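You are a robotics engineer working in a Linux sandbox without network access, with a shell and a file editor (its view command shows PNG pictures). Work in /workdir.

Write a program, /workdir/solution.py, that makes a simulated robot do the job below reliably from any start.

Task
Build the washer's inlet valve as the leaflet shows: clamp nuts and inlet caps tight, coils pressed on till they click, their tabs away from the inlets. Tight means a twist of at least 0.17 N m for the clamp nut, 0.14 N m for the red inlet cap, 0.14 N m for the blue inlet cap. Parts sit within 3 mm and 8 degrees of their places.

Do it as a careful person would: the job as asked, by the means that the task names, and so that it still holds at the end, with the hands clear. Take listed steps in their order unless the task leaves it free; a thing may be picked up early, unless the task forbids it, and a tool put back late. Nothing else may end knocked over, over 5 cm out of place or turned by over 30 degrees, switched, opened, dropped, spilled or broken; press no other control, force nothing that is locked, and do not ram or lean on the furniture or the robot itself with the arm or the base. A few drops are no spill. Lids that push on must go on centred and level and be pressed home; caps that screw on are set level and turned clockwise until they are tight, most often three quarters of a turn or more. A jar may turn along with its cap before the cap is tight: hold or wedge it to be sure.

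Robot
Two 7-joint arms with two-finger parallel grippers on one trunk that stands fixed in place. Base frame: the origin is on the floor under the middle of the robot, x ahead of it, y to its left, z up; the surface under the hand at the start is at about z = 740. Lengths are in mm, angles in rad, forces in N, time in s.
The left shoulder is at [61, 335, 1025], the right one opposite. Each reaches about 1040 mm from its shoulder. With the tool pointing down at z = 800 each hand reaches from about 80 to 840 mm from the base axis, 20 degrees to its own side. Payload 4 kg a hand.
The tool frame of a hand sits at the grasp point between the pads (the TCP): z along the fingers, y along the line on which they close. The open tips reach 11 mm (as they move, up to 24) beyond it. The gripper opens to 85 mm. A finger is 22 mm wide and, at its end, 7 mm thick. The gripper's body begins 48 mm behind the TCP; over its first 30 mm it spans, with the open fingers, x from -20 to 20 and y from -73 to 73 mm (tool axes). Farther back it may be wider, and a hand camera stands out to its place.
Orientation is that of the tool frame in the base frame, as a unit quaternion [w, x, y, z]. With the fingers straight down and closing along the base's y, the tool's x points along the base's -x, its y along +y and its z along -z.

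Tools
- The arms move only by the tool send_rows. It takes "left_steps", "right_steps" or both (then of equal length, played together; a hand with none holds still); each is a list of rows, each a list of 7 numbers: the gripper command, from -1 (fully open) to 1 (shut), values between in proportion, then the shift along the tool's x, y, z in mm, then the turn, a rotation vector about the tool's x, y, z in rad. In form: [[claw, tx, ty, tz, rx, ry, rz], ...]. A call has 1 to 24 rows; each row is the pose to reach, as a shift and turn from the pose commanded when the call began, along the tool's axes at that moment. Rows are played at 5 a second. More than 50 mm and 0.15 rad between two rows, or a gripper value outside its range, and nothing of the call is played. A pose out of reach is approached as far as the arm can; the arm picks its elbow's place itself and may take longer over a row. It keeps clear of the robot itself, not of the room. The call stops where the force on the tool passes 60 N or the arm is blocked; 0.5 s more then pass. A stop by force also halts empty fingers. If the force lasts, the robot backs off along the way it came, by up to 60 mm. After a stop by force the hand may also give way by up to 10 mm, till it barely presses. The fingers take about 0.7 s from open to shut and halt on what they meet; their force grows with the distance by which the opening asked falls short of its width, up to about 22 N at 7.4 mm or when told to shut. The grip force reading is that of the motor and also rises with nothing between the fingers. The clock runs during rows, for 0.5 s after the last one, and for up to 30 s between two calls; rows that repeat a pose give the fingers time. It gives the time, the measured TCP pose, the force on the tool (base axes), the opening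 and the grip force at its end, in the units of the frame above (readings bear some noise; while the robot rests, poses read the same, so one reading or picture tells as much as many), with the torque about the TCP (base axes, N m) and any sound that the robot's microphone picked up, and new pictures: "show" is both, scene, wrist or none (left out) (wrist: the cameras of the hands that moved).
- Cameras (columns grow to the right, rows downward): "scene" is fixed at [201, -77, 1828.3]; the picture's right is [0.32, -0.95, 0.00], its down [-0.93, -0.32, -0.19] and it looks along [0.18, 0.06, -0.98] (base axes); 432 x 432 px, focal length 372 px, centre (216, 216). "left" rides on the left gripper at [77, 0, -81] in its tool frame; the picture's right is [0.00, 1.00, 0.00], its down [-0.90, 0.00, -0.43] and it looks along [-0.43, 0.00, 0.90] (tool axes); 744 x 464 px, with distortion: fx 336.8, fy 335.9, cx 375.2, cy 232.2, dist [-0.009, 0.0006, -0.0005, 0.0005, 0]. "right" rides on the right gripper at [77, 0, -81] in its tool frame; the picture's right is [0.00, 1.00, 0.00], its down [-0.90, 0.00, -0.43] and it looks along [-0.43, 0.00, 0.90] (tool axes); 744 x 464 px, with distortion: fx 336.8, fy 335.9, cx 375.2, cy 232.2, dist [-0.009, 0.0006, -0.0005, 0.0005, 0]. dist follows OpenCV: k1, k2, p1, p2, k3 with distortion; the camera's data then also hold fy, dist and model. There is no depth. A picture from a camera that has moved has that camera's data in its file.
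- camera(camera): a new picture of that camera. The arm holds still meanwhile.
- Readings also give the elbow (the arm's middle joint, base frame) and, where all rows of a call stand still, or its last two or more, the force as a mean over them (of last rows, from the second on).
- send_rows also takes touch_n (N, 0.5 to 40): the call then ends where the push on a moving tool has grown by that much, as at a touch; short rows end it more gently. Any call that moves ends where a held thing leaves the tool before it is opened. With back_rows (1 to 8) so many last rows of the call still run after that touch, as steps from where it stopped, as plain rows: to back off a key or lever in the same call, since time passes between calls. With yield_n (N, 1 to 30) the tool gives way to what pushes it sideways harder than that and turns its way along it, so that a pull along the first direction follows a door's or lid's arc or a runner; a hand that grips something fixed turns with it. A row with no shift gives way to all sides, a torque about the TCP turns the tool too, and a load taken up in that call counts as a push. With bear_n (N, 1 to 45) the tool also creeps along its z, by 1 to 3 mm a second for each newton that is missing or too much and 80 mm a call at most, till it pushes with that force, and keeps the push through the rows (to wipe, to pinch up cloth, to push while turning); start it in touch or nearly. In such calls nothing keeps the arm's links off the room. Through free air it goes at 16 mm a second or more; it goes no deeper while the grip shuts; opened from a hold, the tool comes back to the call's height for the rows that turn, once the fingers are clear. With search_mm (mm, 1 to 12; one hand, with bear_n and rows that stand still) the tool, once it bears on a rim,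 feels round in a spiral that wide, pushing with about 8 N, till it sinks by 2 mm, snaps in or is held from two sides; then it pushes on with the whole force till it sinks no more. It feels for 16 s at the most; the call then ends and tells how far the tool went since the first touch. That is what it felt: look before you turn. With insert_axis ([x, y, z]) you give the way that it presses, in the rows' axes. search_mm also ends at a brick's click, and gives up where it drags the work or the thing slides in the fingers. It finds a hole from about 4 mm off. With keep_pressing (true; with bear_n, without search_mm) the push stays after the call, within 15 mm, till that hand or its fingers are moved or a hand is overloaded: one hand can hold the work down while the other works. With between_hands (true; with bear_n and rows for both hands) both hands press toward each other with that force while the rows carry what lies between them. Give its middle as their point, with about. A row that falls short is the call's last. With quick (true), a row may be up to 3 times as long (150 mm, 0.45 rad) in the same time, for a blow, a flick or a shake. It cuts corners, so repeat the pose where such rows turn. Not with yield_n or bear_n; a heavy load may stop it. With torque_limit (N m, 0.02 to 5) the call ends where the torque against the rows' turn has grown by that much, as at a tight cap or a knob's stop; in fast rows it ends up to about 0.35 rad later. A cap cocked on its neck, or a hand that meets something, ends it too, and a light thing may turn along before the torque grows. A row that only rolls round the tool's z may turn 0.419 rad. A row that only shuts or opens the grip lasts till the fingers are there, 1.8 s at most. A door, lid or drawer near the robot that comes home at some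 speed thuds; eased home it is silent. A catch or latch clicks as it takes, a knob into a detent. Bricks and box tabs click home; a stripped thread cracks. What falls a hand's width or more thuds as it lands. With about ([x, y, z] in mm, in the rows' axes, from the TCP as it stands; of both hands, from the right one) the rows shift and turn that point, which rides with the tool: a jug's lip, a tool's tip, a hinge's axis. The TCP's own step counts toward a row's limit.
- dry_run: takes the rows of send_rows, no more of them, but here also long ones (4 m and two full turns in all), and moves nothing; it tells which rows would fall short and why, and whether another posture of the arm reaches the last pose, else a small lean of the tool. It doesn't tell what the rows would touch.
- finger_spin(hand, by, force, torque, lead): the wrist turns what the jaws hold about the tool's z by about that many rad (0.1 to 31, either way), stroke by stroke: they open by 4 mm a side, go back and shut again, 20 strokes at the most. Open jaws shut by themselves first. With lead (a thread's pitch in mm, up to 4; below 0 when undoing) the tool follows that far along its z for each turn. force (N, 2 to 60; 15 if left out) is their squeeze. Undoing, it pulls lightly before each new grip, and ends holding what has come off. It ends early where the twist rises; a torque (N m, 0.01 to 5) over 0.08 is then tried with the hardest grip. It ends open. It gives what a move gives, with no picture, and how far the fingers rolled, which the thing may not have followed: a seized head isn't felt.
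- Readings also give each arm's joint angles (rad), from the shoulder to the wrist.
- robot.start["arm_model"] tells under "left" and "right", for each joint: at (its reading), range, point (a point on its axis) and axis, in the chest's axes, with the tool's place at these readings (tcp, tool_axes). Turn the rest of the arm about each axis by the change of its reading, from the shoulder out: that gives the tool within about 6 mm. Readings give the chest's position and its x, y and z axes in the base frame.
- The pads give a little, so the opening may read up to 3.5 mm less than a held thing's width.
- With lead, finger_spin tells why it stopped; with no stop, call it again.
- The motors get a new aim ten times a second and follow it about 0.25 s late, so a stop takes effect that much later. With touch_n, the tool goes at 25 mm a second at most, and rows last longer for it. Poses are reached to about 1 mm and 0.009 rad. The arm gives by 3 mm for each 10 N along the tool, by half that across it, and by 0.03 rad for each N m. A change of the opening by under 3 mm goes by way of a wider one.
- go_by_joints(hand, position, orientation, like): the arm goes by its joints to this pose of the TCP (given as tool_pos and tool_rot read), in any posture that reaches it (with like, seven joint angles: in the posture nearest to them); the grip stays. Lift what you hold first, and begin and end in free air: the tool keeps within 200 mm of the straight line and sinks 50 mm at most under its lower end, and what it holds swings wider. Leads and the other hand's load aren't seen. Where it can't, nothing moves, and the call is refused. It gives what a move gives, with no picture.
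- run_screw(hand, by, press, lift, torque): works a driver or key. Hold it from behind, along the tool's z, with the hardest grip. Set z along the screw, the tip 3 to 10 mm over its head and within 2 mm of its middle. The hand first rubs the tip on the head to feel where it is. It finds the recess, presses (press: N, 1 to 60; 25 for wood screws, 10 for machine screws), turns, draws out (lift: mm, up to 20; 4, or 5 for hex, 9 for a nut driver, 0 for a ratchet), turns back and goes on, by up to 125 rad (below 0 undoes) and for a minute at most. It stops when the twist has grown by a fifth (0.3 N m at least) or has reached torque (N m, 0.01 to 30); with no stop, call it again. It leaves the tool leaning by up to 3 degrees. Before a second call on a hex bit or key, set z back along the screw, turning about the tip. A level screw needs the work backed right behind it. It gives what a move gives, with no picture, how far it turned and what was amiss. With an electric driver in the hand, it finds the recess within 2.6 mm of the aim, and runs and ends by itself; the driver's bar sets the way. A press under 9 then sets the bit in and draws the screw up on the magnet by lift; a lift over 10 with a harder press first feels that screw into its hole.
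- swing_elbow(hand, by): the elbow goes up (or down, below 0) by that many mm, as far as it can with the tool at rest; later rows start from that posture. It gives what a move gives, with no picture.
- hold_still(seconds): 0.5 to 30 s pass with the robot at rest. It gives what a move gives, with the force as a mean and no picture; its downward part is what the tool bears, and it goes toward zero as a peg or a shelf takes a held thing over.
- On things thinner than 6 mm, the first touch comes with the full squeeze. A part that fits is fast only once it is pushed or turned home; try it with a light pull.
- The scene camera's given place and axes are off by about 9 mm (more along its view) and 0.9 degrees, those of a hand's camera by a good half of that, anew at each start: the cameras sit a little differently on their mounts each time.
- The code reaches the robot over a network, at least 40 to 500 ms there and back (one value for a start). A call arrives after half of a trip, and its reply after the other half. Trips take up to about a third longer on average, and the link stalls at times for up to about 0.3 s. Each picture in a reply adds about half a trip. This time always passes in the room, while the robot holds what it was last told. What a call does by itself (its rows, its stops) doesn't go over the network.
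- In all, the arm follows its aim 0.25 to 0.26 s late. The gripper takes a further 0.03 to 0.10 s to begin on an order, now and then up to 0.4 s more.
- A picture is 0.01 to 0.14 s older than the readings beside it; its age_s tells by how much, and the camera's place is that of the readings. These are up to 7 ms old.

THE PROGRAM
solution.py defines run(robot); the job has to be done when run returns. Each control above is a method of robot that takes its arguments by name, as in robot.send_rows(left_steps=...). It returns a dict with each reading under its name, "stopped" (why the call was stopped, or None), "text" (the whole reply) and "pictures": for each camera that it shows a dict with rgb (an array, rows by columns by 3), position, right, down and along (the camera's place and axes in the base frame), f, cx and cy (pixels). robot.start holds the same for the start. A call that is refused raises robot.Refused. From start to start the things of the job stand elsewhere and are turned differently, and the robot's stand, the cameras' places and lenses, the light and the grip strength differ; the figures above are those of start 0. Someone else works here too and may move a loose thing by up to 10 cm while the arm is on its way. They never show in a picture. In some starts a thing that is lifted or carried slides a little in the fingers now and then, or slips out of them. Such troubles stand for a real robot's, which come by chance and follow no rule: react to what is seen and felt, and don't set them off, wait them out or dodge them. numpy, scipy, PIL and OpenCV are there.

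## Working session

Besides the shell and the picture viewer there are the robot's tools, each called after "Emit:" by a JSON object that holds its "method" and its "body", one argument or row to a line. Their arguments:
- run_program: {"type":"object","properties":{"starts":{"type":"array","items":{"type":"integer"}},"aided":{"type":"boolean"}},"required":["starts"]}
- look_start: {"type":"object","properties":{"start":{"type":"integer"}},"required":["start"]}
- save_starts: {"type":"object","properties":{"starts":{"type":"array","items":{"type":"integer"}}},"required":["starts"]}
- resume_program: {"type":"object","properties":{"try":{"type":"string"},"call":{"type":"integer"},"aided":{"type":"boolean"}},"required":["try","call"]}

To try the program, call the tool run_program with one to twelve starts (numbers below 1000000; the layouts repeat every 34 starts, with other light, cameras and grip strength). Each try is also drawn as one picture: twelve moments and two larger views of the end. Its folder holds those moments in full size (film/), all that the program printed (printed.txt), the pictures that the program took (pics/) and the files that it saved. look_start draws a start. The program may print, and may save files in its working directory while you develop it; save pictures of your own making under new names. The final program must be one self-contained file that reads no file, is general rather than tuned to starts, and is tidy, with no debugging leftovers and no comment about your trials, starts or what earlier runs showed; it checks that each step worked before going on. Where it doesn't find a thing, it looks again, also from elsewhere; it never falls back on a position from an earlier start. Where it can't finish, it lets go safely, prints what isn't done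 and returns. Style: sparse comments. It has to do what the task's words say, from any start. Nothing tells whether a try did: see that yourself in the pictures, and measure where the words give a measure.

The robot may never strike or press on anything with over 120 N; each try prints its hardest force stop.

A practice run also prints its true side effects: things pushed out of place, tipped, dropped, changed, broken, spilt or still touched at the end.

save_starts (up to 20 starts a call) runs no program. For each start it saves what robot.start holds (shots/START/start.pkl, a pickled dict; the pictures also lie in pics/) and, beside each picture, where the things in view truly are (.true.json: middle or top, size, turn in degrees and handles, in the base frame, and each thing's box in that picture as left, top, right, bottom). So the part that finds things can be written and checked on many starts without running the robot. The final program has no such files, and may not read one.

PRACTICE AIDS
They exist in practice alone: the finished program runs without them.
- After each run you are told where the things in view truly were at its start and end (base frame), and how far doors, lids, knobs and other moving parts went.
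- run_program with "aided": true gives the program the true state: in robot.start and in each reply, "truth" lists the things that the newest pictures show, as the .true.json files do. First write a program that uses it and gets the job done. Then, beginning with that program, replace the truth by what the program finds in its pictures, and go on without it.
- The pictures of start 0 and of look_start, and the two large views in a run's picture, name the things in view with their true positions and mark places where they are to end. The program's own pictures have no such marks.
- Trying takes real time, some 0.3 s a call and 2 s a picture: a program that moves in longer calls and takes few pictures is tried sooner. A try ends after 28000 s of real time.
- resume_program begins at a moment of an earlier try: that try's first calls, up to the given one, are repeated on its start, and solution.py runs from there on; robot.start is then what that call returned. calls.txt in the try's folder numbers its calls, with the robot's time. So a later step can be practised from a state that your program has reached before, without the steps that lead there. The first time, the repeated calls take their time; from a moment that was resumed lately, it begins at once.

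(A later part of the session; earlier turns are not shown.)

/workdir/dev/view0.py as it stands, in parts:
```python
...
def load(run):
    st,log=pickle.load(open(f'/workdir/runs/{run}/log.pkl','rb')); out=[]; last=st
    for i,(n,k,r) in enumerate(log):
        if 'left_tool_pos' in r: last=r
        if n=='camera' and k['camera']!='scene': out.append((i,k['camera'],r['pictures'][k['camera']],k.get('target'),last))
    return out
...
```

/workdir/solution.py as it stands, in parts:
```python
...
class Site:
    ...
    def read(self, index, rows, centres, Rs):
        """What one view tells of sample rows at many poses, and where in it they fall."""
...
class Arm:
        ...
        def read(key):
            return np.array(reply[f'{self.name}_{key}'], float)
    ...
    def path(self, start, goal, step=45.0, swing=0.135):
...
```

Emit:
{"method": "run_program", "body": {
  "starts": [66,67,68,69,70,71,72,73,74,75],
  "aided": false
}}

```text
start 66: the program ran to its end; ended at 1947 s after 979 calls; force stops 0; side effects: none; picture: runs/035_start66/film.png
truly, at the start (base frame, mm): rubber diaphragm middle [604.0, 305.0, 758.0], turned -83.0 degrees; steel plunger middle [517.0, 174.0, 764.0], turned -156.0 degrees; plunger guide middle [550.0, 264.0, 774.0], turned 172.0 degrees; rubber diaphragm middle [673.0, -9.0, 746.0], turned 96.0 degrees; steel plunger middle [503.0, 266.0, 764.0], turned 71.0 degrees; plunger guide middle [672.0, 270.0, 762.0], turned 127.0 degrees; rubber diaphragm middle [537.0, 356.0, 746.0], turned 169.0 degrees; steel plunger middle [666.0, 104.0, 752.0], turned 133.0 degrees; plunger guide middle [319.0, 65.0, 762.0], turned 165.0 degrees; retainer plate middle [405.0, 64.0, 758.0], turned 102.0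 degrees; filter screen middle [633.0, -173.0, 764.0], turned 166.0 degrees; filter screen middle [653.0, -218.0, 752.0], turned 97.0 degrees; red solenoid coil middle [370.0, -424.0, 753.0], turned -180.0 degrees; green solenoid coil middle [540.0, -222.0, 765.0], turned -170.0 degrees; blue solenoid coil middle [676.0, -298.0, 753.0], turned -92.0 degrees; clamp nut middle [508.0, -320.0, 762.0], turned 4.0 degrees
truly, at the end (base frame, mm): plunger guide middle [560.0, -40.0, 818.0], turned 172.0 degrees; plunger guide middle [560.0, -88.0, 818.0], turned 83.0 degrees; plunger guide middle [560.0, 8.0, 818.0], turned 180.0 degrees; retainer plate middle [559.0, -39.0, 804.0], turned 90.0 degrees; red solenoid coil middle [566.0, 8.0, 824.0], turned -89.0 degrees; green solenoid coil middle [566.0, -40.0, 824.0], turned -91.0 degrees; blue solenoid coil middle [566.0, -88.0, 824.0], turned -91.0 degrees; clamp nut middle [560.0, -135.0, 820.0], turned -32.0 degrees; red inlet cap middle [502.0, 0.0, 800.0], turned 155.0 degrees; clamp nut middle [560.0, 55.0, 820.0], turned -79.0 degrees; blue inlet cap middle [502.0, -80.0, 800.0], turned 169.0 degrees; valve body middle [536.0, -40.0, 787.0], turned -90.0 degrees; valve job board middle [490.0, -40.0, 749.0], turned -90.0 degrees
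Setback with the diaphragm: stopped in row 12 (left hand): the held thing left the tool; the commanded pose is now the measured one
Setback with the retainer plate: stopped in row 7 (left hand): the held thing left the tool; the commanded pose is now the measured one
Setback with the red coil: the red coil slipped out of the fingers
Setback with the red inlet cap: the red inlet cap was not caught as meant
The valve is built.

start 67: the program ran to its end; ended at 1843 s after 859 calls; force stops 0; side effects: none; picture: runs/035_start67/film.png
truly, at the start (base frame, mm): rubber diaphragm middle [364.0, 221.0, 746.0], turned 88.0 degrees; steel plunger middle [518.0, 305.0, 764.0], turned 161.0 degrees; plunger guide middle [382.0, 489.0, 762.0], turned 32.0 degrees; rubber diaphragm middle [579.0, 381.0, 758.0], turned -135.0 degrees; steel plunger middle [671.0, 177.0, 764.0], turned 88.0 degrees; plunger guide middle [370.0, 294.0, 762.0], turned -27.0 degrees; rubber diaphragm middle [375.0, 113.0, 746.0], turned 120.0 degrees; steel plunger middle [497.0, 154.0, 764.0], turned 112.0 degrees; plunger guide middle [551.0, 482.0, 762.0], turned 66.0 degrees; retainer plate middle [440.0, 110.0, 758.0], turned -90.0 degrees; filter screen middle [380.0, 65.0, 752.0], turned 124.0 degrees; filter screen middle [718.0, 83.0, 752.0], turned 101.0 degrees; red solenoid coil middle [412.0, -207.0, 765.0], turned 34.0 degrees; green solenoid coil middle [720.0, -82.0, 753.0], turned -92.0 degrees; blue solenoid coil middle [559.0, -262.0, 753.0], turned -22.0 degrees; clamp nut middle [397.0, -285.0, 750.0], turned -107.0 degrees
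truly, at the end (base frame, mm): plunger guide middle [610.0, 62.0, 818.0], turned 16.0 degrees; plunger guide middle [610.0, 158.0, 818.0], turned -12.0 degrees; plunger guide middle [610.0, 110.0, 818.0], turned 65.0 degrees; retainer plate middle [611.0, 110.0, 804.0], turned -90.0 degrees; filter screen middle [552.0, 71.0, 798.0], turned 64.0 degrees; filter screen middle [552.0, 151.0, 798.0], turned 176.0 degrees; red solenoid coil middle [616.0, 158.0, 824.0], turned -91.0 degrees; green solenoid coil middle [616.0, 110.0, 824.0], turned -89.0 degrees; blue solenoid coil middle [616.0, 62.0, 824.0], turned -89.0 degrees; clamp nut middle [610.0, 15.0, 820.0], turned 170.0 degrees; red inlet cap middle [552.0, 150.0, 800.0], turned -66.0 degrees; clamp nut middle [610.0, 205.0, 820.0], turned 126.0 degrees; blue inlet cap middle [552.0, 70.0, 800.0], turned -10.0 degrees; valve job board middle [540.0, 110.0, 749.0], turned -90.0 degrees; valve body middle [586.0, 110.0, 787.0], turned -90.0 degrees
The valve is built.

start 68: the program ran to its end; ended at 2310 s after 1206 calls; force stops 0; side effects: none; picture: runs/035_start68/film.png
truly, at the start (base frame, mm): rubber diaphragm middle [456.0, 376.0, 746.0], turned -55.0 degrees; steel plunger middle [447.0, 326.0, 752.0], turned 0.0 degrees; plunger guide middle [448.0, 281.0, 774.0], turned -110.0 degrees; rubber diaphragm middle [647.0, 335.0, 746.0], turned -180.0 degrees; steel plunger middle [441.0, 90.0, 764.0], turned -115.0 degrees; plunger guide middle [542.0, 338.0, 762.0], turned -122.0 degrees; rubber diaphragm middle [626.0, 109.0, 758.0], turned -52.0 degrees; steel plunger middle [659.0, 199.0, 752.0], turned 114.0 degrees; plunger guide middle [320.0, 104.0, 767.0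], turned -109.0 degrees; retainer plate middle [390.0, -40.0, 758.0], turned -90.0 degrees; filter screen middle [663.0, -340.0, 752.0], turned 78.0 degrees; filter screen middle [636.0, -136.0, 764.0], turned -44.0 degrees; red solenoid coil middle [400.0, -424.0, 753.0], turned 176.0 degrees; green solenoid coil middle [330.0, -415.0, 753.0], turned -167.0 degrees; blue solenoid coil middle [323.0, -324.0, 753.0], turned -105.0 degrees; clamp nut middle [547.0, -305.0, 762.0], turned 113.0 degrees
truly, at the end (base frame, mm): plunger guide middle [560.0, 8.0, 818.0], turned 129.0 degrees; plunger guide middle [560.0, -88.0, 818.0], turned 134.0 degrees; plunger guide middle [560.0, -40.0, 818.0], turned -139.0 degrees; retainer plate middle [559.0, -40.0, 804.0], turned -90.0 degrees; filter screen middle [502.0, 0.0, 798.0], turned -14.0 degrees; red solenoid coil middle [566.0, 8.0, 824.0], turned -89.0 degrees; green solenoid coil middle [566.0, -40.0, 824.0], turned -90.0 degrees; blue solenoid coil middle [566.0, -88.0, 824.0], turned -90.0 degrees; clamp nut middle [560.0, -135.0, 820.0], turned 89.0 degrees; red inlet cap middle [502.0, 0.0, 800.0], turned 61.0 degrees; clamp nut middle [560.0, 55.0, 820.0], turned 62.0 degrees; blue inlet cap middle [502.0, -80.0, 800.0], turned -72.0 degrees; valve body middle [536.0, -40.0, 787.0], turned -90.0 degrees; valve job board middle [490.0, -40.0, 749.0], turned -90.0 degrees
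Setback with the diaphragm: stopped in row 14 (left hand): the held thing left the tool; the commanded pose is now the measured one
Setback with the diaphragm: the diaphragm was not caught as meant
Setback with the diaphragm: stopped in row 12 (left hand): the held thing left the tool; the commanded pose is now the measured one
Setback with the plunger: stopped in row 7 (left hand): the held thing left the tool; the commanded pose is now the measured one
Setback with the plunger: stopped in row 16 (left hand): the held thing left the tool; the commanded pose is now the measured one
Setback with the plunger guide: the plunger guide does not go home
The valve is built.

start 69: the program ran to its end; ended at 1789 s after 863 calls; force stops 0; side effects: none; picture: runs/035_start69/film.png
truly, at the start (base frame, mm): rubber diaphragm middle [548.0, 200.0, 752.0], turned 52.0 degrees; steel plunger middle [550.0, 140.0, 752.0], turned -76.0 degrees; plunger guide middle [336.0, 322.0, 774.0], turned -112.0 degrees; rubber diaphragm middle [449.0, 219.0, 758.0], turned -32.0 degrees; steel plunger middle [553.0, 43.0, 744.0], turned 87.0 degrees; plunger guide middle [534.0, 390.0, 774.0], turned -180.0 degrees; rubber diaphragm middle [273.0, 343.0, 758.0], turned -179.0 degrees; steel plunger middle [464.0, 466.0, 752.0], turned 175.0 degrees; plunger guide middle [557.0, 284.0, 762.0], turned 172.0 degrees; retainer plate middle [242.0, 186.0, 752.0], turned -89.0 degrees; filter screen middle [539.0, -104.0, 764.0], turned -120.0 degrees; filter screen middle [345.0, -252.0, 764.0], turned 171.0 degrees; red solenoid coil middle [413.0, -316.0, 753.0], turned 106.0 degrees; green solenoid coil middle [376.0, -99.0, 765.0], turned 51.0 degrees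; blue solenoid coil middle [461.0, -136.0, 765.0], turned 175.0 degrees; clamp nut middle [271.0, 10.0, 762.0], turned -94.0 degrees
truly, at the end (base frame, mm): plunger guide middle [460.0, 61.0, 818.0], turned -107.0 degrees; plunger guide middle [460.0, 12.0, 818.0], turned 167.0 degrees; plunger guide middle [460.0, 109.0, 818.0], turned -175.0 degrees; retainer plate middle [460.0, 61.0, 804.0], turned -90.0 degrees; red solenoid coil middle [466.0, 108.0, 824.0], turned -89.0 degrees; green solenoid coil middle [466.0, 60.0, 824.0], turned -90.0 degrees; blue solenoid coil middle [466.0, 12.0, 824.0], turned -91.0 degrees; clamp nut middle [460.0, 155.0, 820.0], turned -166.0 degrees; red inlet cap middle [402.0, 100.0, 800.0], turned -176.0 degrees; clamp nut middle [460.0, -35.0, 820.0], turned -74.0 degrees; blue inlet cap middle [402.0, 20.0, 800.0], turned 108.0 degrees; valve body middle [436.0, 60.0, 787.0], turned -90.0 degrees; valve job board middle [390.0, 60.0, 749.0], turned -90.0 degrees; valve leaflet middle [716.0, 14.0, 873.0], turned -96.0 degrees
Setback with the diaphragm: the diaphragm was not caught as meant
The valve is built.

start 70: the program ran to its end; ended at 1880 s after 918 calls; force stops 0; side effects: none; picture: runs/035_start70/film.png
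truly, at the start (base frame, mm): rubber diaphragm middle [601.0, 499.0, 746.0], turned -133.0 degrees; steel plunger middle [441.0, 137.0, 764.0], turned -134.0 degrees; plunger guide middle [589.0, 421.0, 774.0], turned -108.0 degrees; rubber diaphragm middle [500.0, 307.0, 758.0], turned 139.0 degrees; steel plunger middle [648.0, 305.0, 764.0], turned -169.0 degrees; plunger guide middle [418.0, 268.0, 767.0], turned 83.0 degrees; rubber diaphragm middle [718.0, 374.0, 758.0], turned 84.0 degrees; steel plunger middle [473.0, 236.0, 764.0], turned 124.0 degrees; plunger guide middle [673.0, 372.0, 774.0], turned 88.0 degrees; retainer plate middle [490.0, 110.0, 758.0], turned -90.0 degrees; filter screen middle [440.0, -275.0, 752.0], turned -115.0 degrees; filter screen middle [526.0, -35.0, 764.0], turned -162.0 degrees; red solenoid coil middle [781.0, -160.0, 753.0], turned -78.0 degrees; green solenoid coil middle [693.0, -266.0, 753.0], turned 31.0 degrees; blue solenoid coil middle [634.0, -130.0, 765.0], turned -31.0 degrees; clamp nut middle [764.0, -65.0, 750.0], turned 167.0 degrees
truly, at the end (base frame, mm): plunger guide middle [660.0, 110.0, 818.0], turned -108.0 degrees; plunger guide middle [660.0, 62.0, 818.0], turned 59.0 degrees; plunger guide middle [660.0, 158.0, 818.0], turned 102.0 degrees; retainer plate middle [660.0, 109.0, 804.0], turned 90.0 degrees; filter screen middle [603.0, 70.0, 798.0], turned -176.0 degrees; red solenoid coil middle [666.0, 158.0, 824.0], turned -90.0 degrees; green solenoid coil middle [666.0, 110.0, 824.0], turned -90.0 degrees; blue solenoid coil middle [666.0, 62.0, 824.0], turned -90.0 degrees; clamp nut middle [660.0, 205.0, 820.0], turned -124.0 degrees; red inlet cap middle [602.0, 150.0, 800.0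], turned 4.0 degrees; clamp nut middle [660.0, 15.0, 820.0], turned 79.0 degrees; blue inlet cap middle [602.0, 70.0, 800.0], turned -135.0 degrees; valve job board middle [590.0, 110.0, 749.0], turned -90.0 degrees; valve body middle [636.0, 110.0, 787.0], turned -90.0 degrees
The valve is built.

start 71: the program ran to its end; ended at 1810 s after 840 calls; force stops 0; side effects: none; picture: runs/035_start71/film.png
truly, at the start (base frame, mm): rubber diaphragm middle [493.0, 275.0, 758.0], turned 148.0 degrees; steel plunger middle [464.0, 339.0, 764.0], turned -177.0 degrees; plunger guide middle [734.0, 283.0, 762.0], turned -115.0 degrees; rubber diaphragm middle [680.0, 262.0, 758.0], turned 86.0 degrees; steel plunger middle [359.0, 276.0, 752.0], turned 160.0 degrees; plunger guide middle [563.0, 411.0, 752.0], turned -14.0 degrees; rubber diaphragm middle [491.0, 231.0, 758.0], turned -169.0 degrees; steel plunger middle [524.0, 229.0, 764.0], turned -25.0 degrees; plunger guide middle [684.0, 216.0, 774.0], turned 74.0 degrees; retainer plate middle [440.0, 10.0, 758.0], turned -90.0 degrees; filter screen middle [701.0, -225.0, 752.0], turned 159.0 degrees; filter screen middle [588.0, -144.0, 764.0], turned 82.0 degrees; red solenoid coil middle [604.0, -403.0, 753.0], turned 122.0 degrees; green solenoid coil middle [495.0, -194.0, 765.0], turned -30.0 degrees; blue solenoid coil middle [366.0, -301.0, 753.0], turned 98.0 degrees; clamp nut middle [735.0, -316.0, 750.0], turned -4.0 degrees
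truly, at the end (base frame, mm): plunger guide middle [610.0, 10.0, 818.0], turned -144.0 degrees; plunger guide middle [611.0, -38.0, 818.0], turned 96.0 degrees; plunger guide middle [610.0, 58.0, 818.0], turned 75.0 degrees; retainer plate middle [610.0, 9.0, 804.0], turned -90.0 degrees; filter screen middle [553.0, -30.0, 798.0], turned 145.0 degrees; filter screen middle [552.0, 50.0, 798.0], turned -128.0 degrees; red solenoid coil middle [616.0, 59.0, 824.0], turned -85.0 degrees; green solenoid coil middle [616.0, 10.0, 824.0], turned -90.0 degrees; blue solenoid coil middle [616.0, -38.0, 824.0], turned -90.0 degrees; clamp nut middle [610.0, -85.0, 820.0], turned -87.0 degrees; red inlet cap middle [552.0, 50.0, 800.0], turned 121.0 degrees; clamp nut middle [610.0, 105.0, 820.0], turned -101.0 degrees; blue inlet cap middle [552.0, -30.0, 800.0], turned 131.0 degrees; valve job board middle [540.0, 10.0, 749.0], turned -90.0 degrees; valve body middle [586.0, 10.0, 787.0], turned -90.0 degrees
The valve is built.

start 72: the program ran to its end; ended at 1934 s after 981 calls; force stops 0; side effects: none; picture: runs/035_start72/film.png
truly, at the start (base frame, mm): rubber diaphragm middle [470.0, 226.0, 758.0], turned 101.0 degrees; steel plunger middle [455.0, 360.0, 752.0], turned 103.0 degrees; plunger guide middle [374.0, 133.0, 774.0], turned -176.0 degrees; rubber diaphragm middle [398.0, 272.0, 758.0], turned 28.0 degrees; steel plunger middle [328.0, 214.0, 752.0], turned 66.0 degrees; plunger guide middle [541.0, 332.0, 762.0], turned 119.0 degrees; rubber diaphragm middle [664.0, 234.0, 746.0], turned -107.0 degrees; steel plunger middle [550.0, 237.0, 764.0], turned -100.0 degrees; plunger guide middle [663.0, 0.0, 766.0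], turned -52.0 degrees; retainer plate middle [361.0, -144.0, 758.0], turned 90.0 degrees; filter screen middle [534.0, -341.0, 764.0], turned 102.0 degrees; filter screen middle [402.0, -302.0, 764.0], turned -40.0 degrees; red solenoid coil middle [429.0, -71.0, 765.0], turned -94.0 degrees; green solenoid coil middle [663.0, -90.0, 753.0], turned -121.0 degrees; blue solenoid coil middle [538.0, -218.0, 765.0], turned -16.0 degrees; clamp nut middle [611.0, -428.0, 750.0], turned 14.0 degrees
truly, at the end (base frame, mm): plunger guide middle [560.0, -40.0, 818.0], turned -176.0 degrees; plunger guide middle [560.0, -88.0, 818.0], turned 102.0 degrees; plunger guide middle [560.0, 8.0, 818.0], turned 107.0 degrees; retainer plate middle [559.0, -41.0, 804.0], turned 90.0 degrees; filter screen middle [502.0, -1.0, 798.0], turned 5.0 degrees; red solenoid coil middle [566.0, 8.0, 824.0], turned -90.0 degrees; green solenoid coil middle [566.0, -40.0, 824.0], turned -90.0 degrees; blue solenoid coil middle [566.0, -88.0, 824.0], turned -90.0 degrees; clamp nut middle [560.0, -135.0, 820.0], turned 66.0 degrees; red inlet cap middle [502.0, 0.0, 800.0], turned -125.0 degrees; clamp nut middle [560.0, 55.0, 820.0], turned -96.0 degrees; blue inlet cap middle [502.0, -80.0, 800.0], turned 18.0 degrees; valve body middle [536.0, -40.0, 787.0], turned -90.0 degrees; valve job board middle [490.0, -40.0, 749.0], turned -90.0 degrees
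Setback with the clamp nut: stopped in row 8 (right hand): the held thing left the tool; the commanded pose is now the measured one
The valve is built.

start 73: the program ran to its end; ended at 1933 s after 950 calls; force stops 0; side effects: none; picture: runs/035_start73/film.png
truly, at the start (base frame, mm): rubber diaphragm middle [453.0, 79.0, 758.0], turned 136.0 degrees; steel plunger middle [415.0, 146.0, 764.0], turned -109.0 degrees; plunger guide middle [710.0, 58.0, 767.0], turned -87.0 degrees; rubber diaphragm middle [648.0, 136.0, 758.0], turned -173.0 degrees; steel plunger middle [376.0, 77.0, 752.0], turned -21.0 degrees; plunger guide middle [576.0, 282.0, 762.0], turned -75.0 degrees; rubber diaphragm middle [405.0, 241.0, 758.0], turned -46.0 degrees; steel plunger middle [616.0, 287.0, 752.0], turned 6.0 degrees; plunger guide middle [522.0, 134.0, 774.0], turned 61.0 degrees; retainer plate middle [447.0, -111.0, 758.0], turned 76.0 degrees; filter screen middle [711.0, -194.0, 752.0], turned 178.0 degrees; filter screen middle [368.0, -335.0, 751.0], turned -118.0 degrees; red solenoid coil middle [677.0, -322.0, 765.0], turned 58.0 degrees; green solenoid coil middle [718.0, -106.0, 753.0], turned -70.0 degrees; blue solenoid coil middle [505.0, -466.0, 753.0], turned -37.0 degrees; clamp nut middle [654.0, -478.0, 750.0], turned -4.0 degrees
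truly, at the end (base frame, mm): plunger guide middle [610.0, -42.0, 818.0], turned 63.0 degrees; retainer plate middle [611.0, -91.0, 804.0], turned 90.0 degrees; filter screen middle [552.0, -129.0, 798.0], turned -80.0 degrees; red solenoid coil middle [616.0, -42.0, 824.0], turned -89.0 degrees; green solenoid coil middle [616.0, -90.0, 824.0], turned -89.0 degrees; blue solenoid coil middle [616.0, -138.0, 824.0], turned -90.0 degrees; clamp nut middle [610.0, -185.0, 820.0], turned -19.0 degrees; red inlet cap middle [552.0, -50.0, 800.0], turned -149.0 degrees; clamp nut middle [610.0, 5.0, 820.0], turned 17.0 degrees; blue inlet cap middle [552.0, -130.0, 800.0], turned 109.0 degrees; valve job board middle [540.0, -90.0, 749.0], turned -90.0 degrees; valve body middle [586.0, -90.0, 787.0], turned -90.0 degrees
Setback with the diaphragm: the diaphragm was not caught as meant
The valve is built.

start 74: the program ran to its end; ended at 1867 s after 799 calls; force stops 0; side effects: none; picture: runs/035_start74/film.png
truly, at the start (base frame, mm): rubber diaphragm middle [675.0, 131.0, 746.0], turned -135.0 degrees; steel plunger middle [451.0, 297.0, 764.0], turned 95.0 degrees; plunger guide middle [445.0, 354.0, 762.0], turned 107.0 degrees; rubber diaphragm middle [499.0, 291.0, 758.0], turned -131.0 degrees; steel plunger middle [512.0, 250.0, 764.0], turned 5.0 degrees; plunger guide middle [661.0, 217.0, 767.0], turned -163.0 degrees; rubber diaphragm middle [360.0, 165.0, 758.0], turned -13.0 degrees; steel plunger middle [449.0, 36.0, 764.0], turned -133.0 degrees; plunger guide middle [442.0, 199.0, 774.0], turned 129.0 degrees; retainer plate middle [376.0, -94.0, 758.0], turned -61.0 degrees; filter screen middle [490.0, -226.0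, 764.0], turned 176.0 degrees; filter screen middle [661.0, -82.0, 752.0], turned 44.0 degrees; red solenoid coil middle [442.0, -411.0, 753.0], turned 175.0 degrees; green solenoid coil middle [577.0, -408.0, 753.0], turned -122.0 degrees; blue solenoid coil middle [626.0, -280.0, 765.0], turned -4.0 degrees; clamp nut middle [351.0, -231.0, 762.0], turned 75.0 degrees
truly, at the end (base frame, mm): plunger guide middle [560.0, -88.0, 818.0], turned 92.0 degrees; plunger guide middle [560.0, -40.0, 818.0], turned -13.0 degrees; plunger guide middle [560.0, 8.0, 818.0], turned 145.0 degrees; retainer plate middle [560.0, -40.0, 804.0], turned 90.0 degrees; red solenoid coil middle [566.0, 8.0, 824.0], turned -91.0 degrees; green solenoid coil middle [566.0, -40.0, 824.0], turned -90.0 degrees; blue solenoid coil middle [566.0, -88.0, 824.0], turned -90.0 degrees; clamp nut middle [560.0, -135.0, 820.0], turned -23.0 degrees; red inlet cap middle [502.0, 0.0, 800.0], turned -114.0 degrees; clamp nut middle [560.0, 55.0, 820.0], turned -25.0 degrees; blue inlet cap middle [502.0, -80.0, 800.0], turned 42.0 degrees; valve body middle [536.0, -40.0, 787.0], turned -90.0 degrees; valve job board middle [490.0, -40.0, 749.0], turned -90.0 degrees
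The valve is built.

start 75: the program ran to its end; ended at 1904 s after 881 calls; force stops 0; side effects: none; picture: runs/035_start75/film.png
truly, at the start (base frame, mm): rubber diaphragm middle [479.0, 468.0, 746.0], turned 104.0 degrees; steel plunger middle [722.0, 388.0, 752.0], turned 120.0 degrees; plunger guide middle [745.0, 197.0, 752.0], turned -76.0 degrees; rubber diaphragm middle [398.0, 438.0, 746.0], turned -105.0 degrees; steel plunger middle [699.0, 131.0, 752.0], turned 14.0 degrees; plunger guide middle [469.0, 245.0, 774.0], turned 102.0 degrees; rubber diaphragm middle [698.0, 29.0, 752.0], turned -4.0 degrees; steel plunger middle [590.0, 380.0, 764.0], turned 112.0 degrees; plunger guide middle [461.0, 348.0, 774.0], turned 162.0 degrees; retainer plate middle [393.0, 129.0, 752.0], turned 90.0 degrees; filter screen middle [489.0, -251.0, 764.0], turned -32.0 degrees; filter screen middle [506.0, -152.0, 764.0], turned -178.0 degrees; red solenoid coil middle [727.0, -163.0, 753.0], turned 97.0 degrees; green solenoid coil middle [522.0, -314.0, 753.0], turned -89.0 degrees; blue solenoid coil middle [506.0, -203.0, 765.0], turned -79.0 degrees; clamp nut middle [366.0, -300.0, 750.0], turned 55.0 degrees
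truly, at the end (base frame, mm): plunger guide middle [610.0, 12.0, 818.0], turned 23.0 degrees; plunger guide middle [610.0, 108.0, 818.0], turned 120.0 degrees; plunger guide middle [610.0, 60.0, 818.0], turned 133.0 degrees; retainer plate middle [611.0, 60.0, 804.0], turned 90.0 degrees; filter screen middle [552.0, 101.0, 798.0], turned -133.0 degrees; red solenoid coil middle [616.0, 108.0, 824.0], turned -90.0 degrees; green solenoid coil middle [616.0, 60.0, 824.0], turned -89.0 degrees; blue solenoid coil middle [616.0, 12.0, 824.0], turned -89.0 degrees; clamp nut middle [610.0, -35.0, 820.0], turned 34.0 degrees; red inlet cap middle [552.0, 100.0, 800.0], turned 121.0 degrees; clamp nut middle [610.0, 155.0, 820.0], turned -73.0 degrees; blue inlet cap middle [552.0, 20.0, 800.0], turned -125.0 degrees; valve job board middle [540.0, 60.0, 749.0], turned -90.0 degrees; valve body middle [586.0, 60.0, 787.0], turned -90.0 degrees
The valve is built.
```

```bash
cd /workdir; cmp solution.py runs/035_start75/solution.py && echo 'solution.py is the tested file'; cat runs/035_start*/printed.txt | grep -c 'left the tool\|slipped out'; grep -l 'left the tool\|slipped out' runs/035_start*/printed.txt; cat runs/035_start*/printed.txt | grep -c 'not caught'; grep -n '^ *#' solution.py | grep -v -- '-----' | cut -c1-150; python3 - <<'E'
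import cv2,numpy as np,glob,os,json
T=[]
for s in range(66,76):
    f=sorted(glob.glob(f'/workdir/runs/035_start{s}/film/*'))
    im=cv2.imread(f'/workdir/runs/035_start{s}/film.png')[600:1000,120:520].copy()
    g=[x for x in f if x.endswith('.png') or x.endswith('.jpg')]
    if s==66: print([os.path.basename(x) for x in g])
    g=[x for x in g if os.path.basename(x)[0].isdigit()]
    if g: im=cv2.resize(cv2.imread(g[-1]),(400,400))
    cv2.putText(im,str(s),(5,24),0,.8,(0,255,255),2); T.append(im)
cv2.imwrite('/workdir/tmp/b.png',np.vstack([np.hstack(T[i:i+5]) for i in (0,5)]))
r='/workdir/runs/035_start68'; T=[]
for f in sorted(glob.glob(r+'/pics/*t.png'),key=lambda f:int(os.path.basename(f).split('_')[0])):
    j=json.load(open(f[:-3]+'json')); d=np.array([560,-40,805.])-j['position']; q=[d@j[k] for k in('right','down','along')]
    if 0<q[2] and np.linalg.norm(d)<235 and abs(q[0]/q[2])<.6 and abs(q[1]/q[2])<.5 and int(os.path.basename(f).split('_')[0])>120:
        u,v=q[0]/q[2]*j['f']+j['cx'],q[1]/q[2]*j['f']+j['cy']
        im=cv2.getRectSubPix(cv2.imread(f),(300,300),(float(u),float(v))); im=cv2.resize(im,(250,250)); cv2.putText(im,os.path.basename(f)[:-4],(5,18),0,.55,(0,255,255),2); T.append(im)
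print(len(T)); T=T[:35]
while len(T)%7: T.append(0*T[0])
cv2.imwrite('/workdir/tmp/a.png',np.vstack([np.hstack(T[i:i+7]) for i in range(0,len(T),7)]))
E
```

```text
solution.py is the tested file
8
runs/035_start66/printed.txt
runs/035_start68/printed.txt
runs/035_start72/printed.txt
4
205:# The valve's frame: origin on the mat under the middle of the base plate, x from the inlets
206:# toward the chambers, y toward the hot side.
569:# For what is screwed on: the thread's lead, how far over its seat the thread takes, and the least twist that is tight.
579:# Lightness and its spread, hue, saturation and its spread, and the spread across the hue.
778:        # A long edge looks much like a lying plunger, but goes on beyond its ends.
912:    # Along the line of sight the picture tells little: all but a clear slide downward is likelier a shift sideways.
966:                    # Steel on the grey table has a faint outline, but a clear glint.
1716:        # What turns up again at the same spot is tried with the fingers, however faintly it shows.
1840:            # So thin a thing is held well only with the tips just clear of the ground.
1885:            # What shows behind the part can mislead, so a surprise is checked against other backgrounds.
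1921:        # The same early touch at two spots tells that the part hangs lower than it seemed.
2045:            # A guide that touches so early stands on a leaning plunger, which a push would knock out.
['00_0s.png', '01_50s.png', '02_95s.png', '03_159s.png', '04_251s.png', '05_395s.png', '06_604s.png', '07_786s.png', '08_1044s.png', '09_1285s.png', '10_1585s.png', '11_1947s.png']
51
```

View /workdir/tmp/b.png

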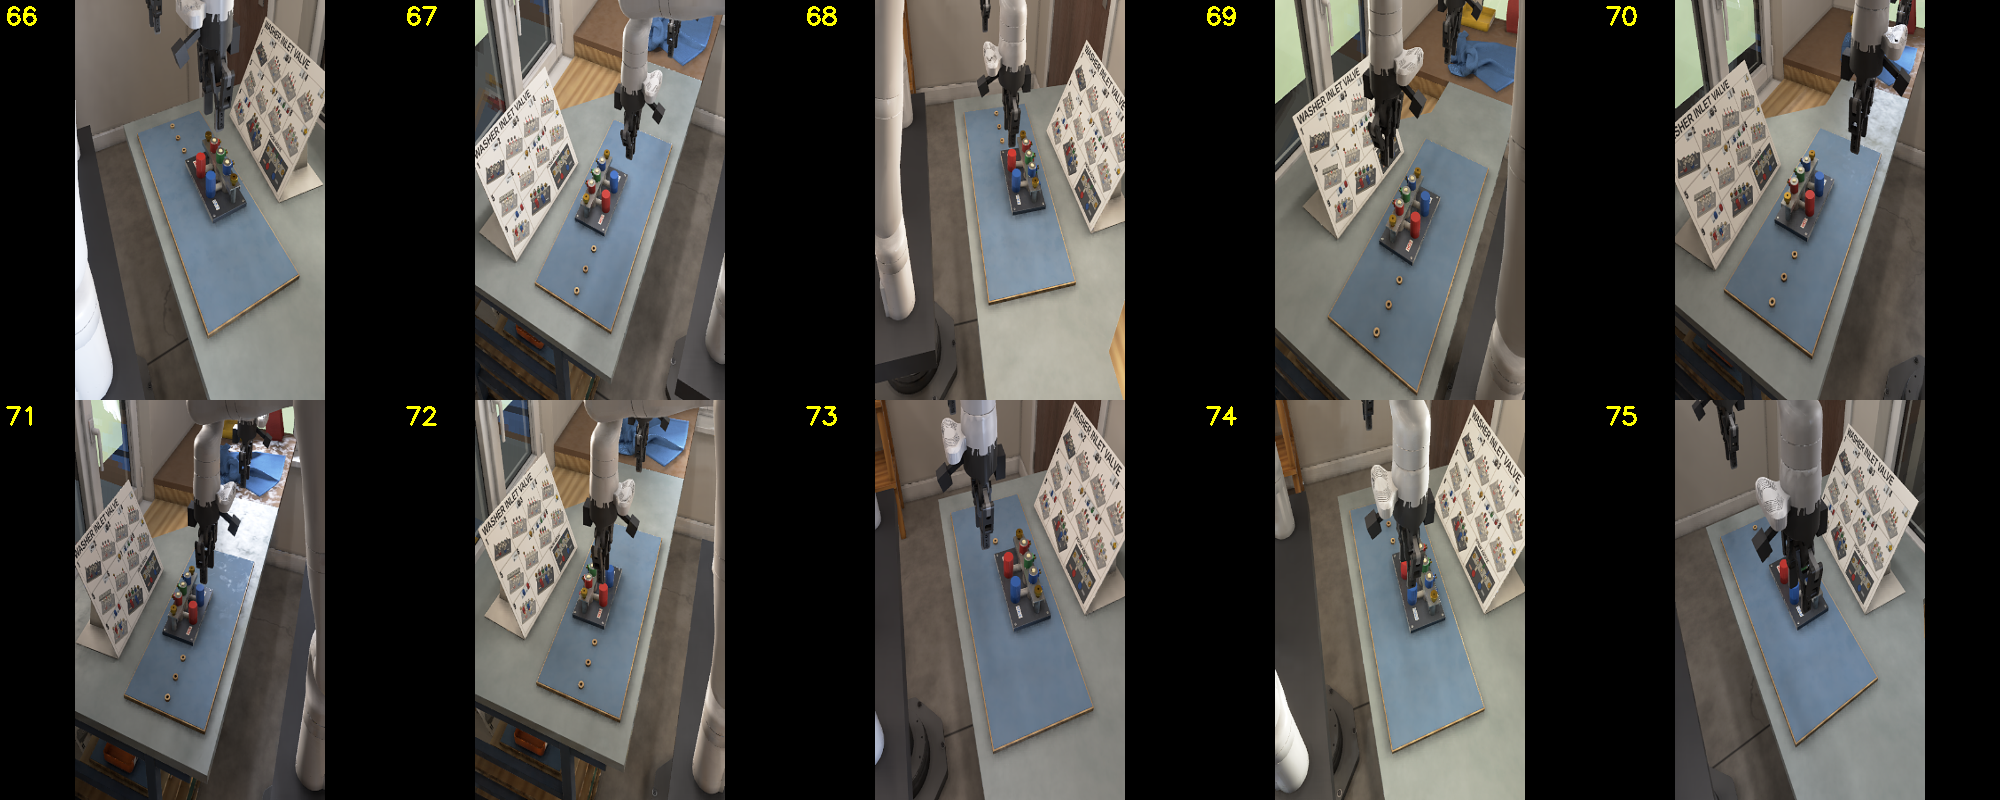

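View /workdir/tmp/a.png

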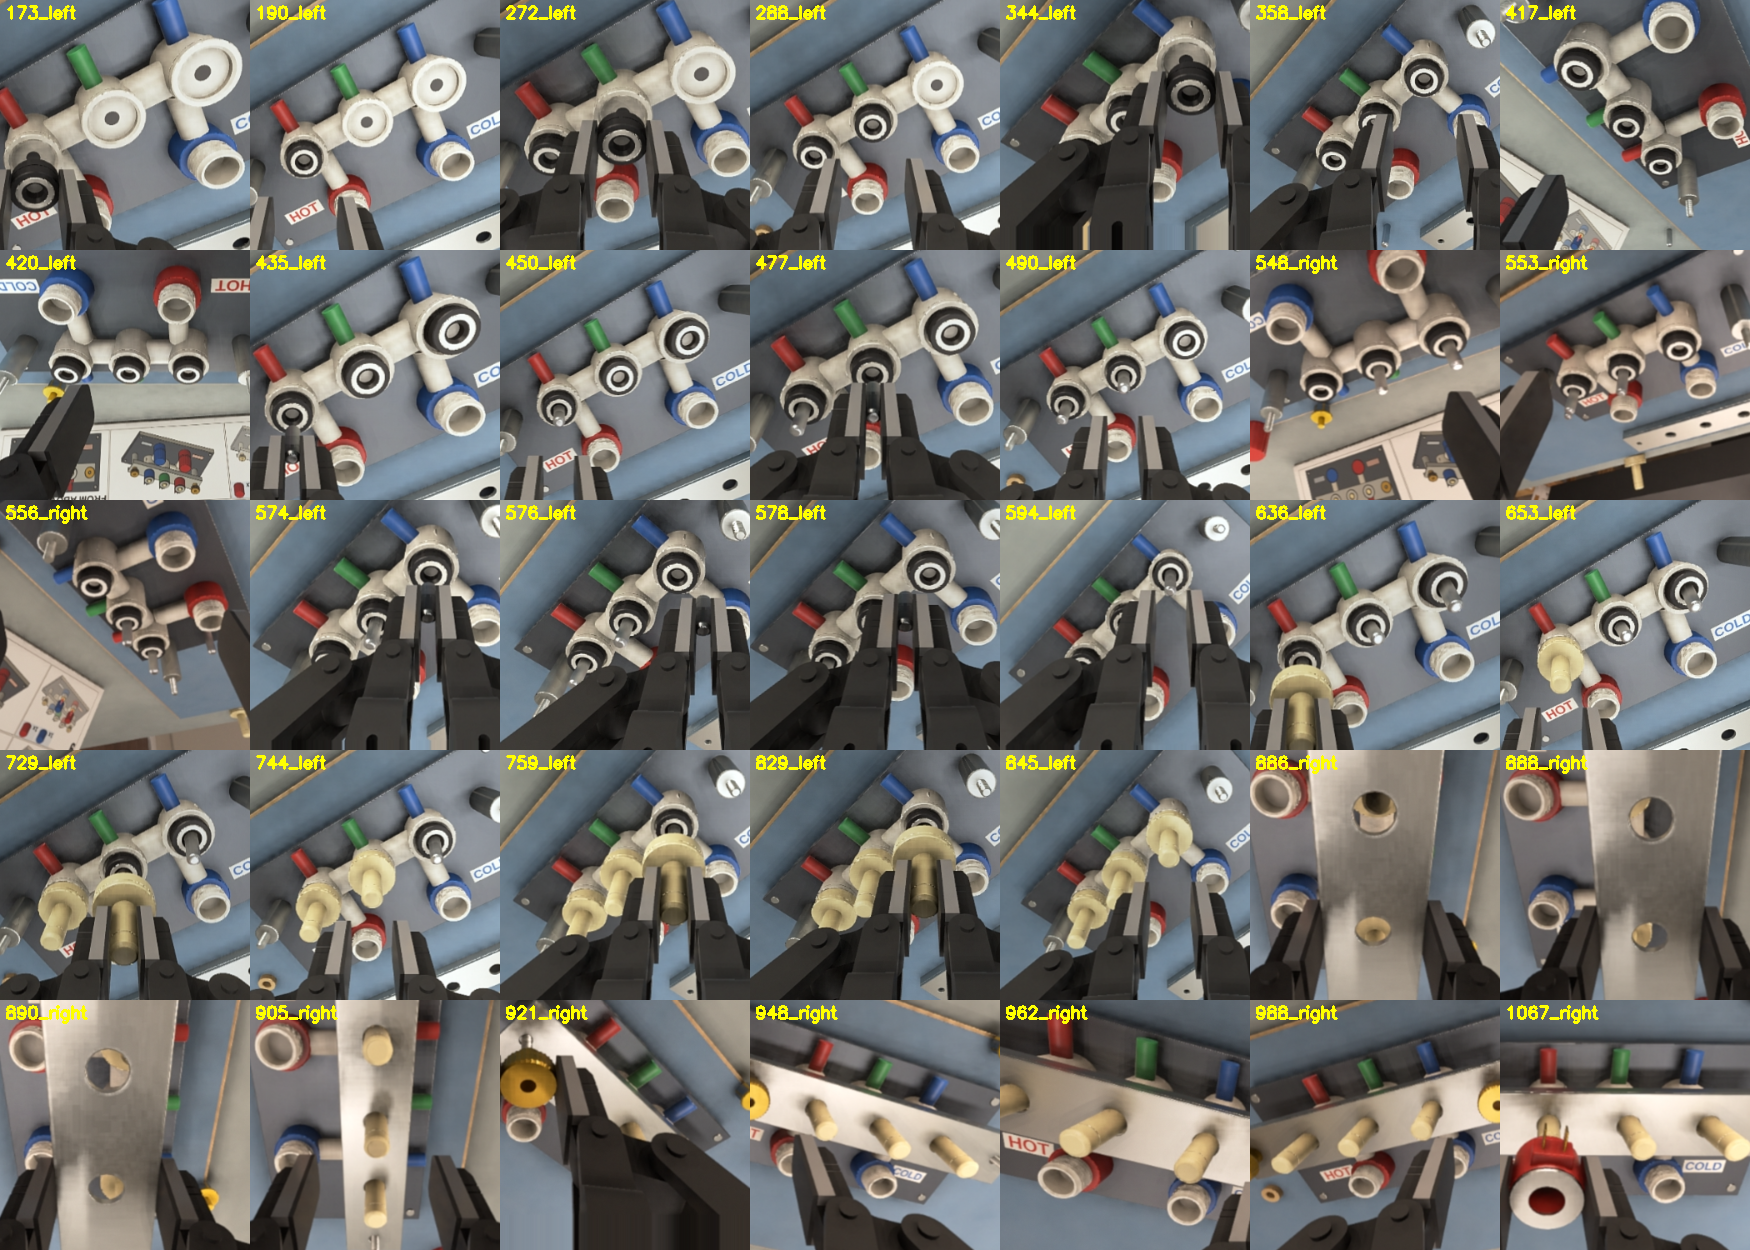

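```bash
cd /workdir && wc -l solution.py && python3 -c "import ast;ast.parse(open('solution.py').read());print('parses')" && md5sum solution.py && find . -name 'solution*.py' -path '*035*' -exec md5sum {} + | head; ls -d */ | head -40
```

```text
2244 solution.py
parses
8286d422cb077d32922d3a3634d71501  solution.py
8286d422cb077d32922d3a3634d71501  ./runs/035_start74/solution.py
8286d422cb077d32922d3a3634d71501  ./runs/035_start70/solution.py
8286d422cb077d32922d3a3634d71501  ./runs/035_start75/solution.py
8286d422cb077d32922d3a3634d71501  ./runs/035_start71/solution.py
8286d422cb077d32922d3a3634d71501  ./runs/035_start73/solution.py
8286d422cb077d32922d3a3634d71501  ./runs/035_start68/solution.py
8286d422cb077d32922d3a3634d71501  ./runs/035_start66/solution.py
8286d422cb077d32922d3a3634d71501  ./runs/035_start72/solution.py
8286d422cb077d32922d3a3634d71501  ./runs/035_start69/solution.py
8286d422cb077d32922d3a3634d71501  ./runs/035_start67/solution.py
dev/
pics/
runs/
shots/
start0/
tmp/
```

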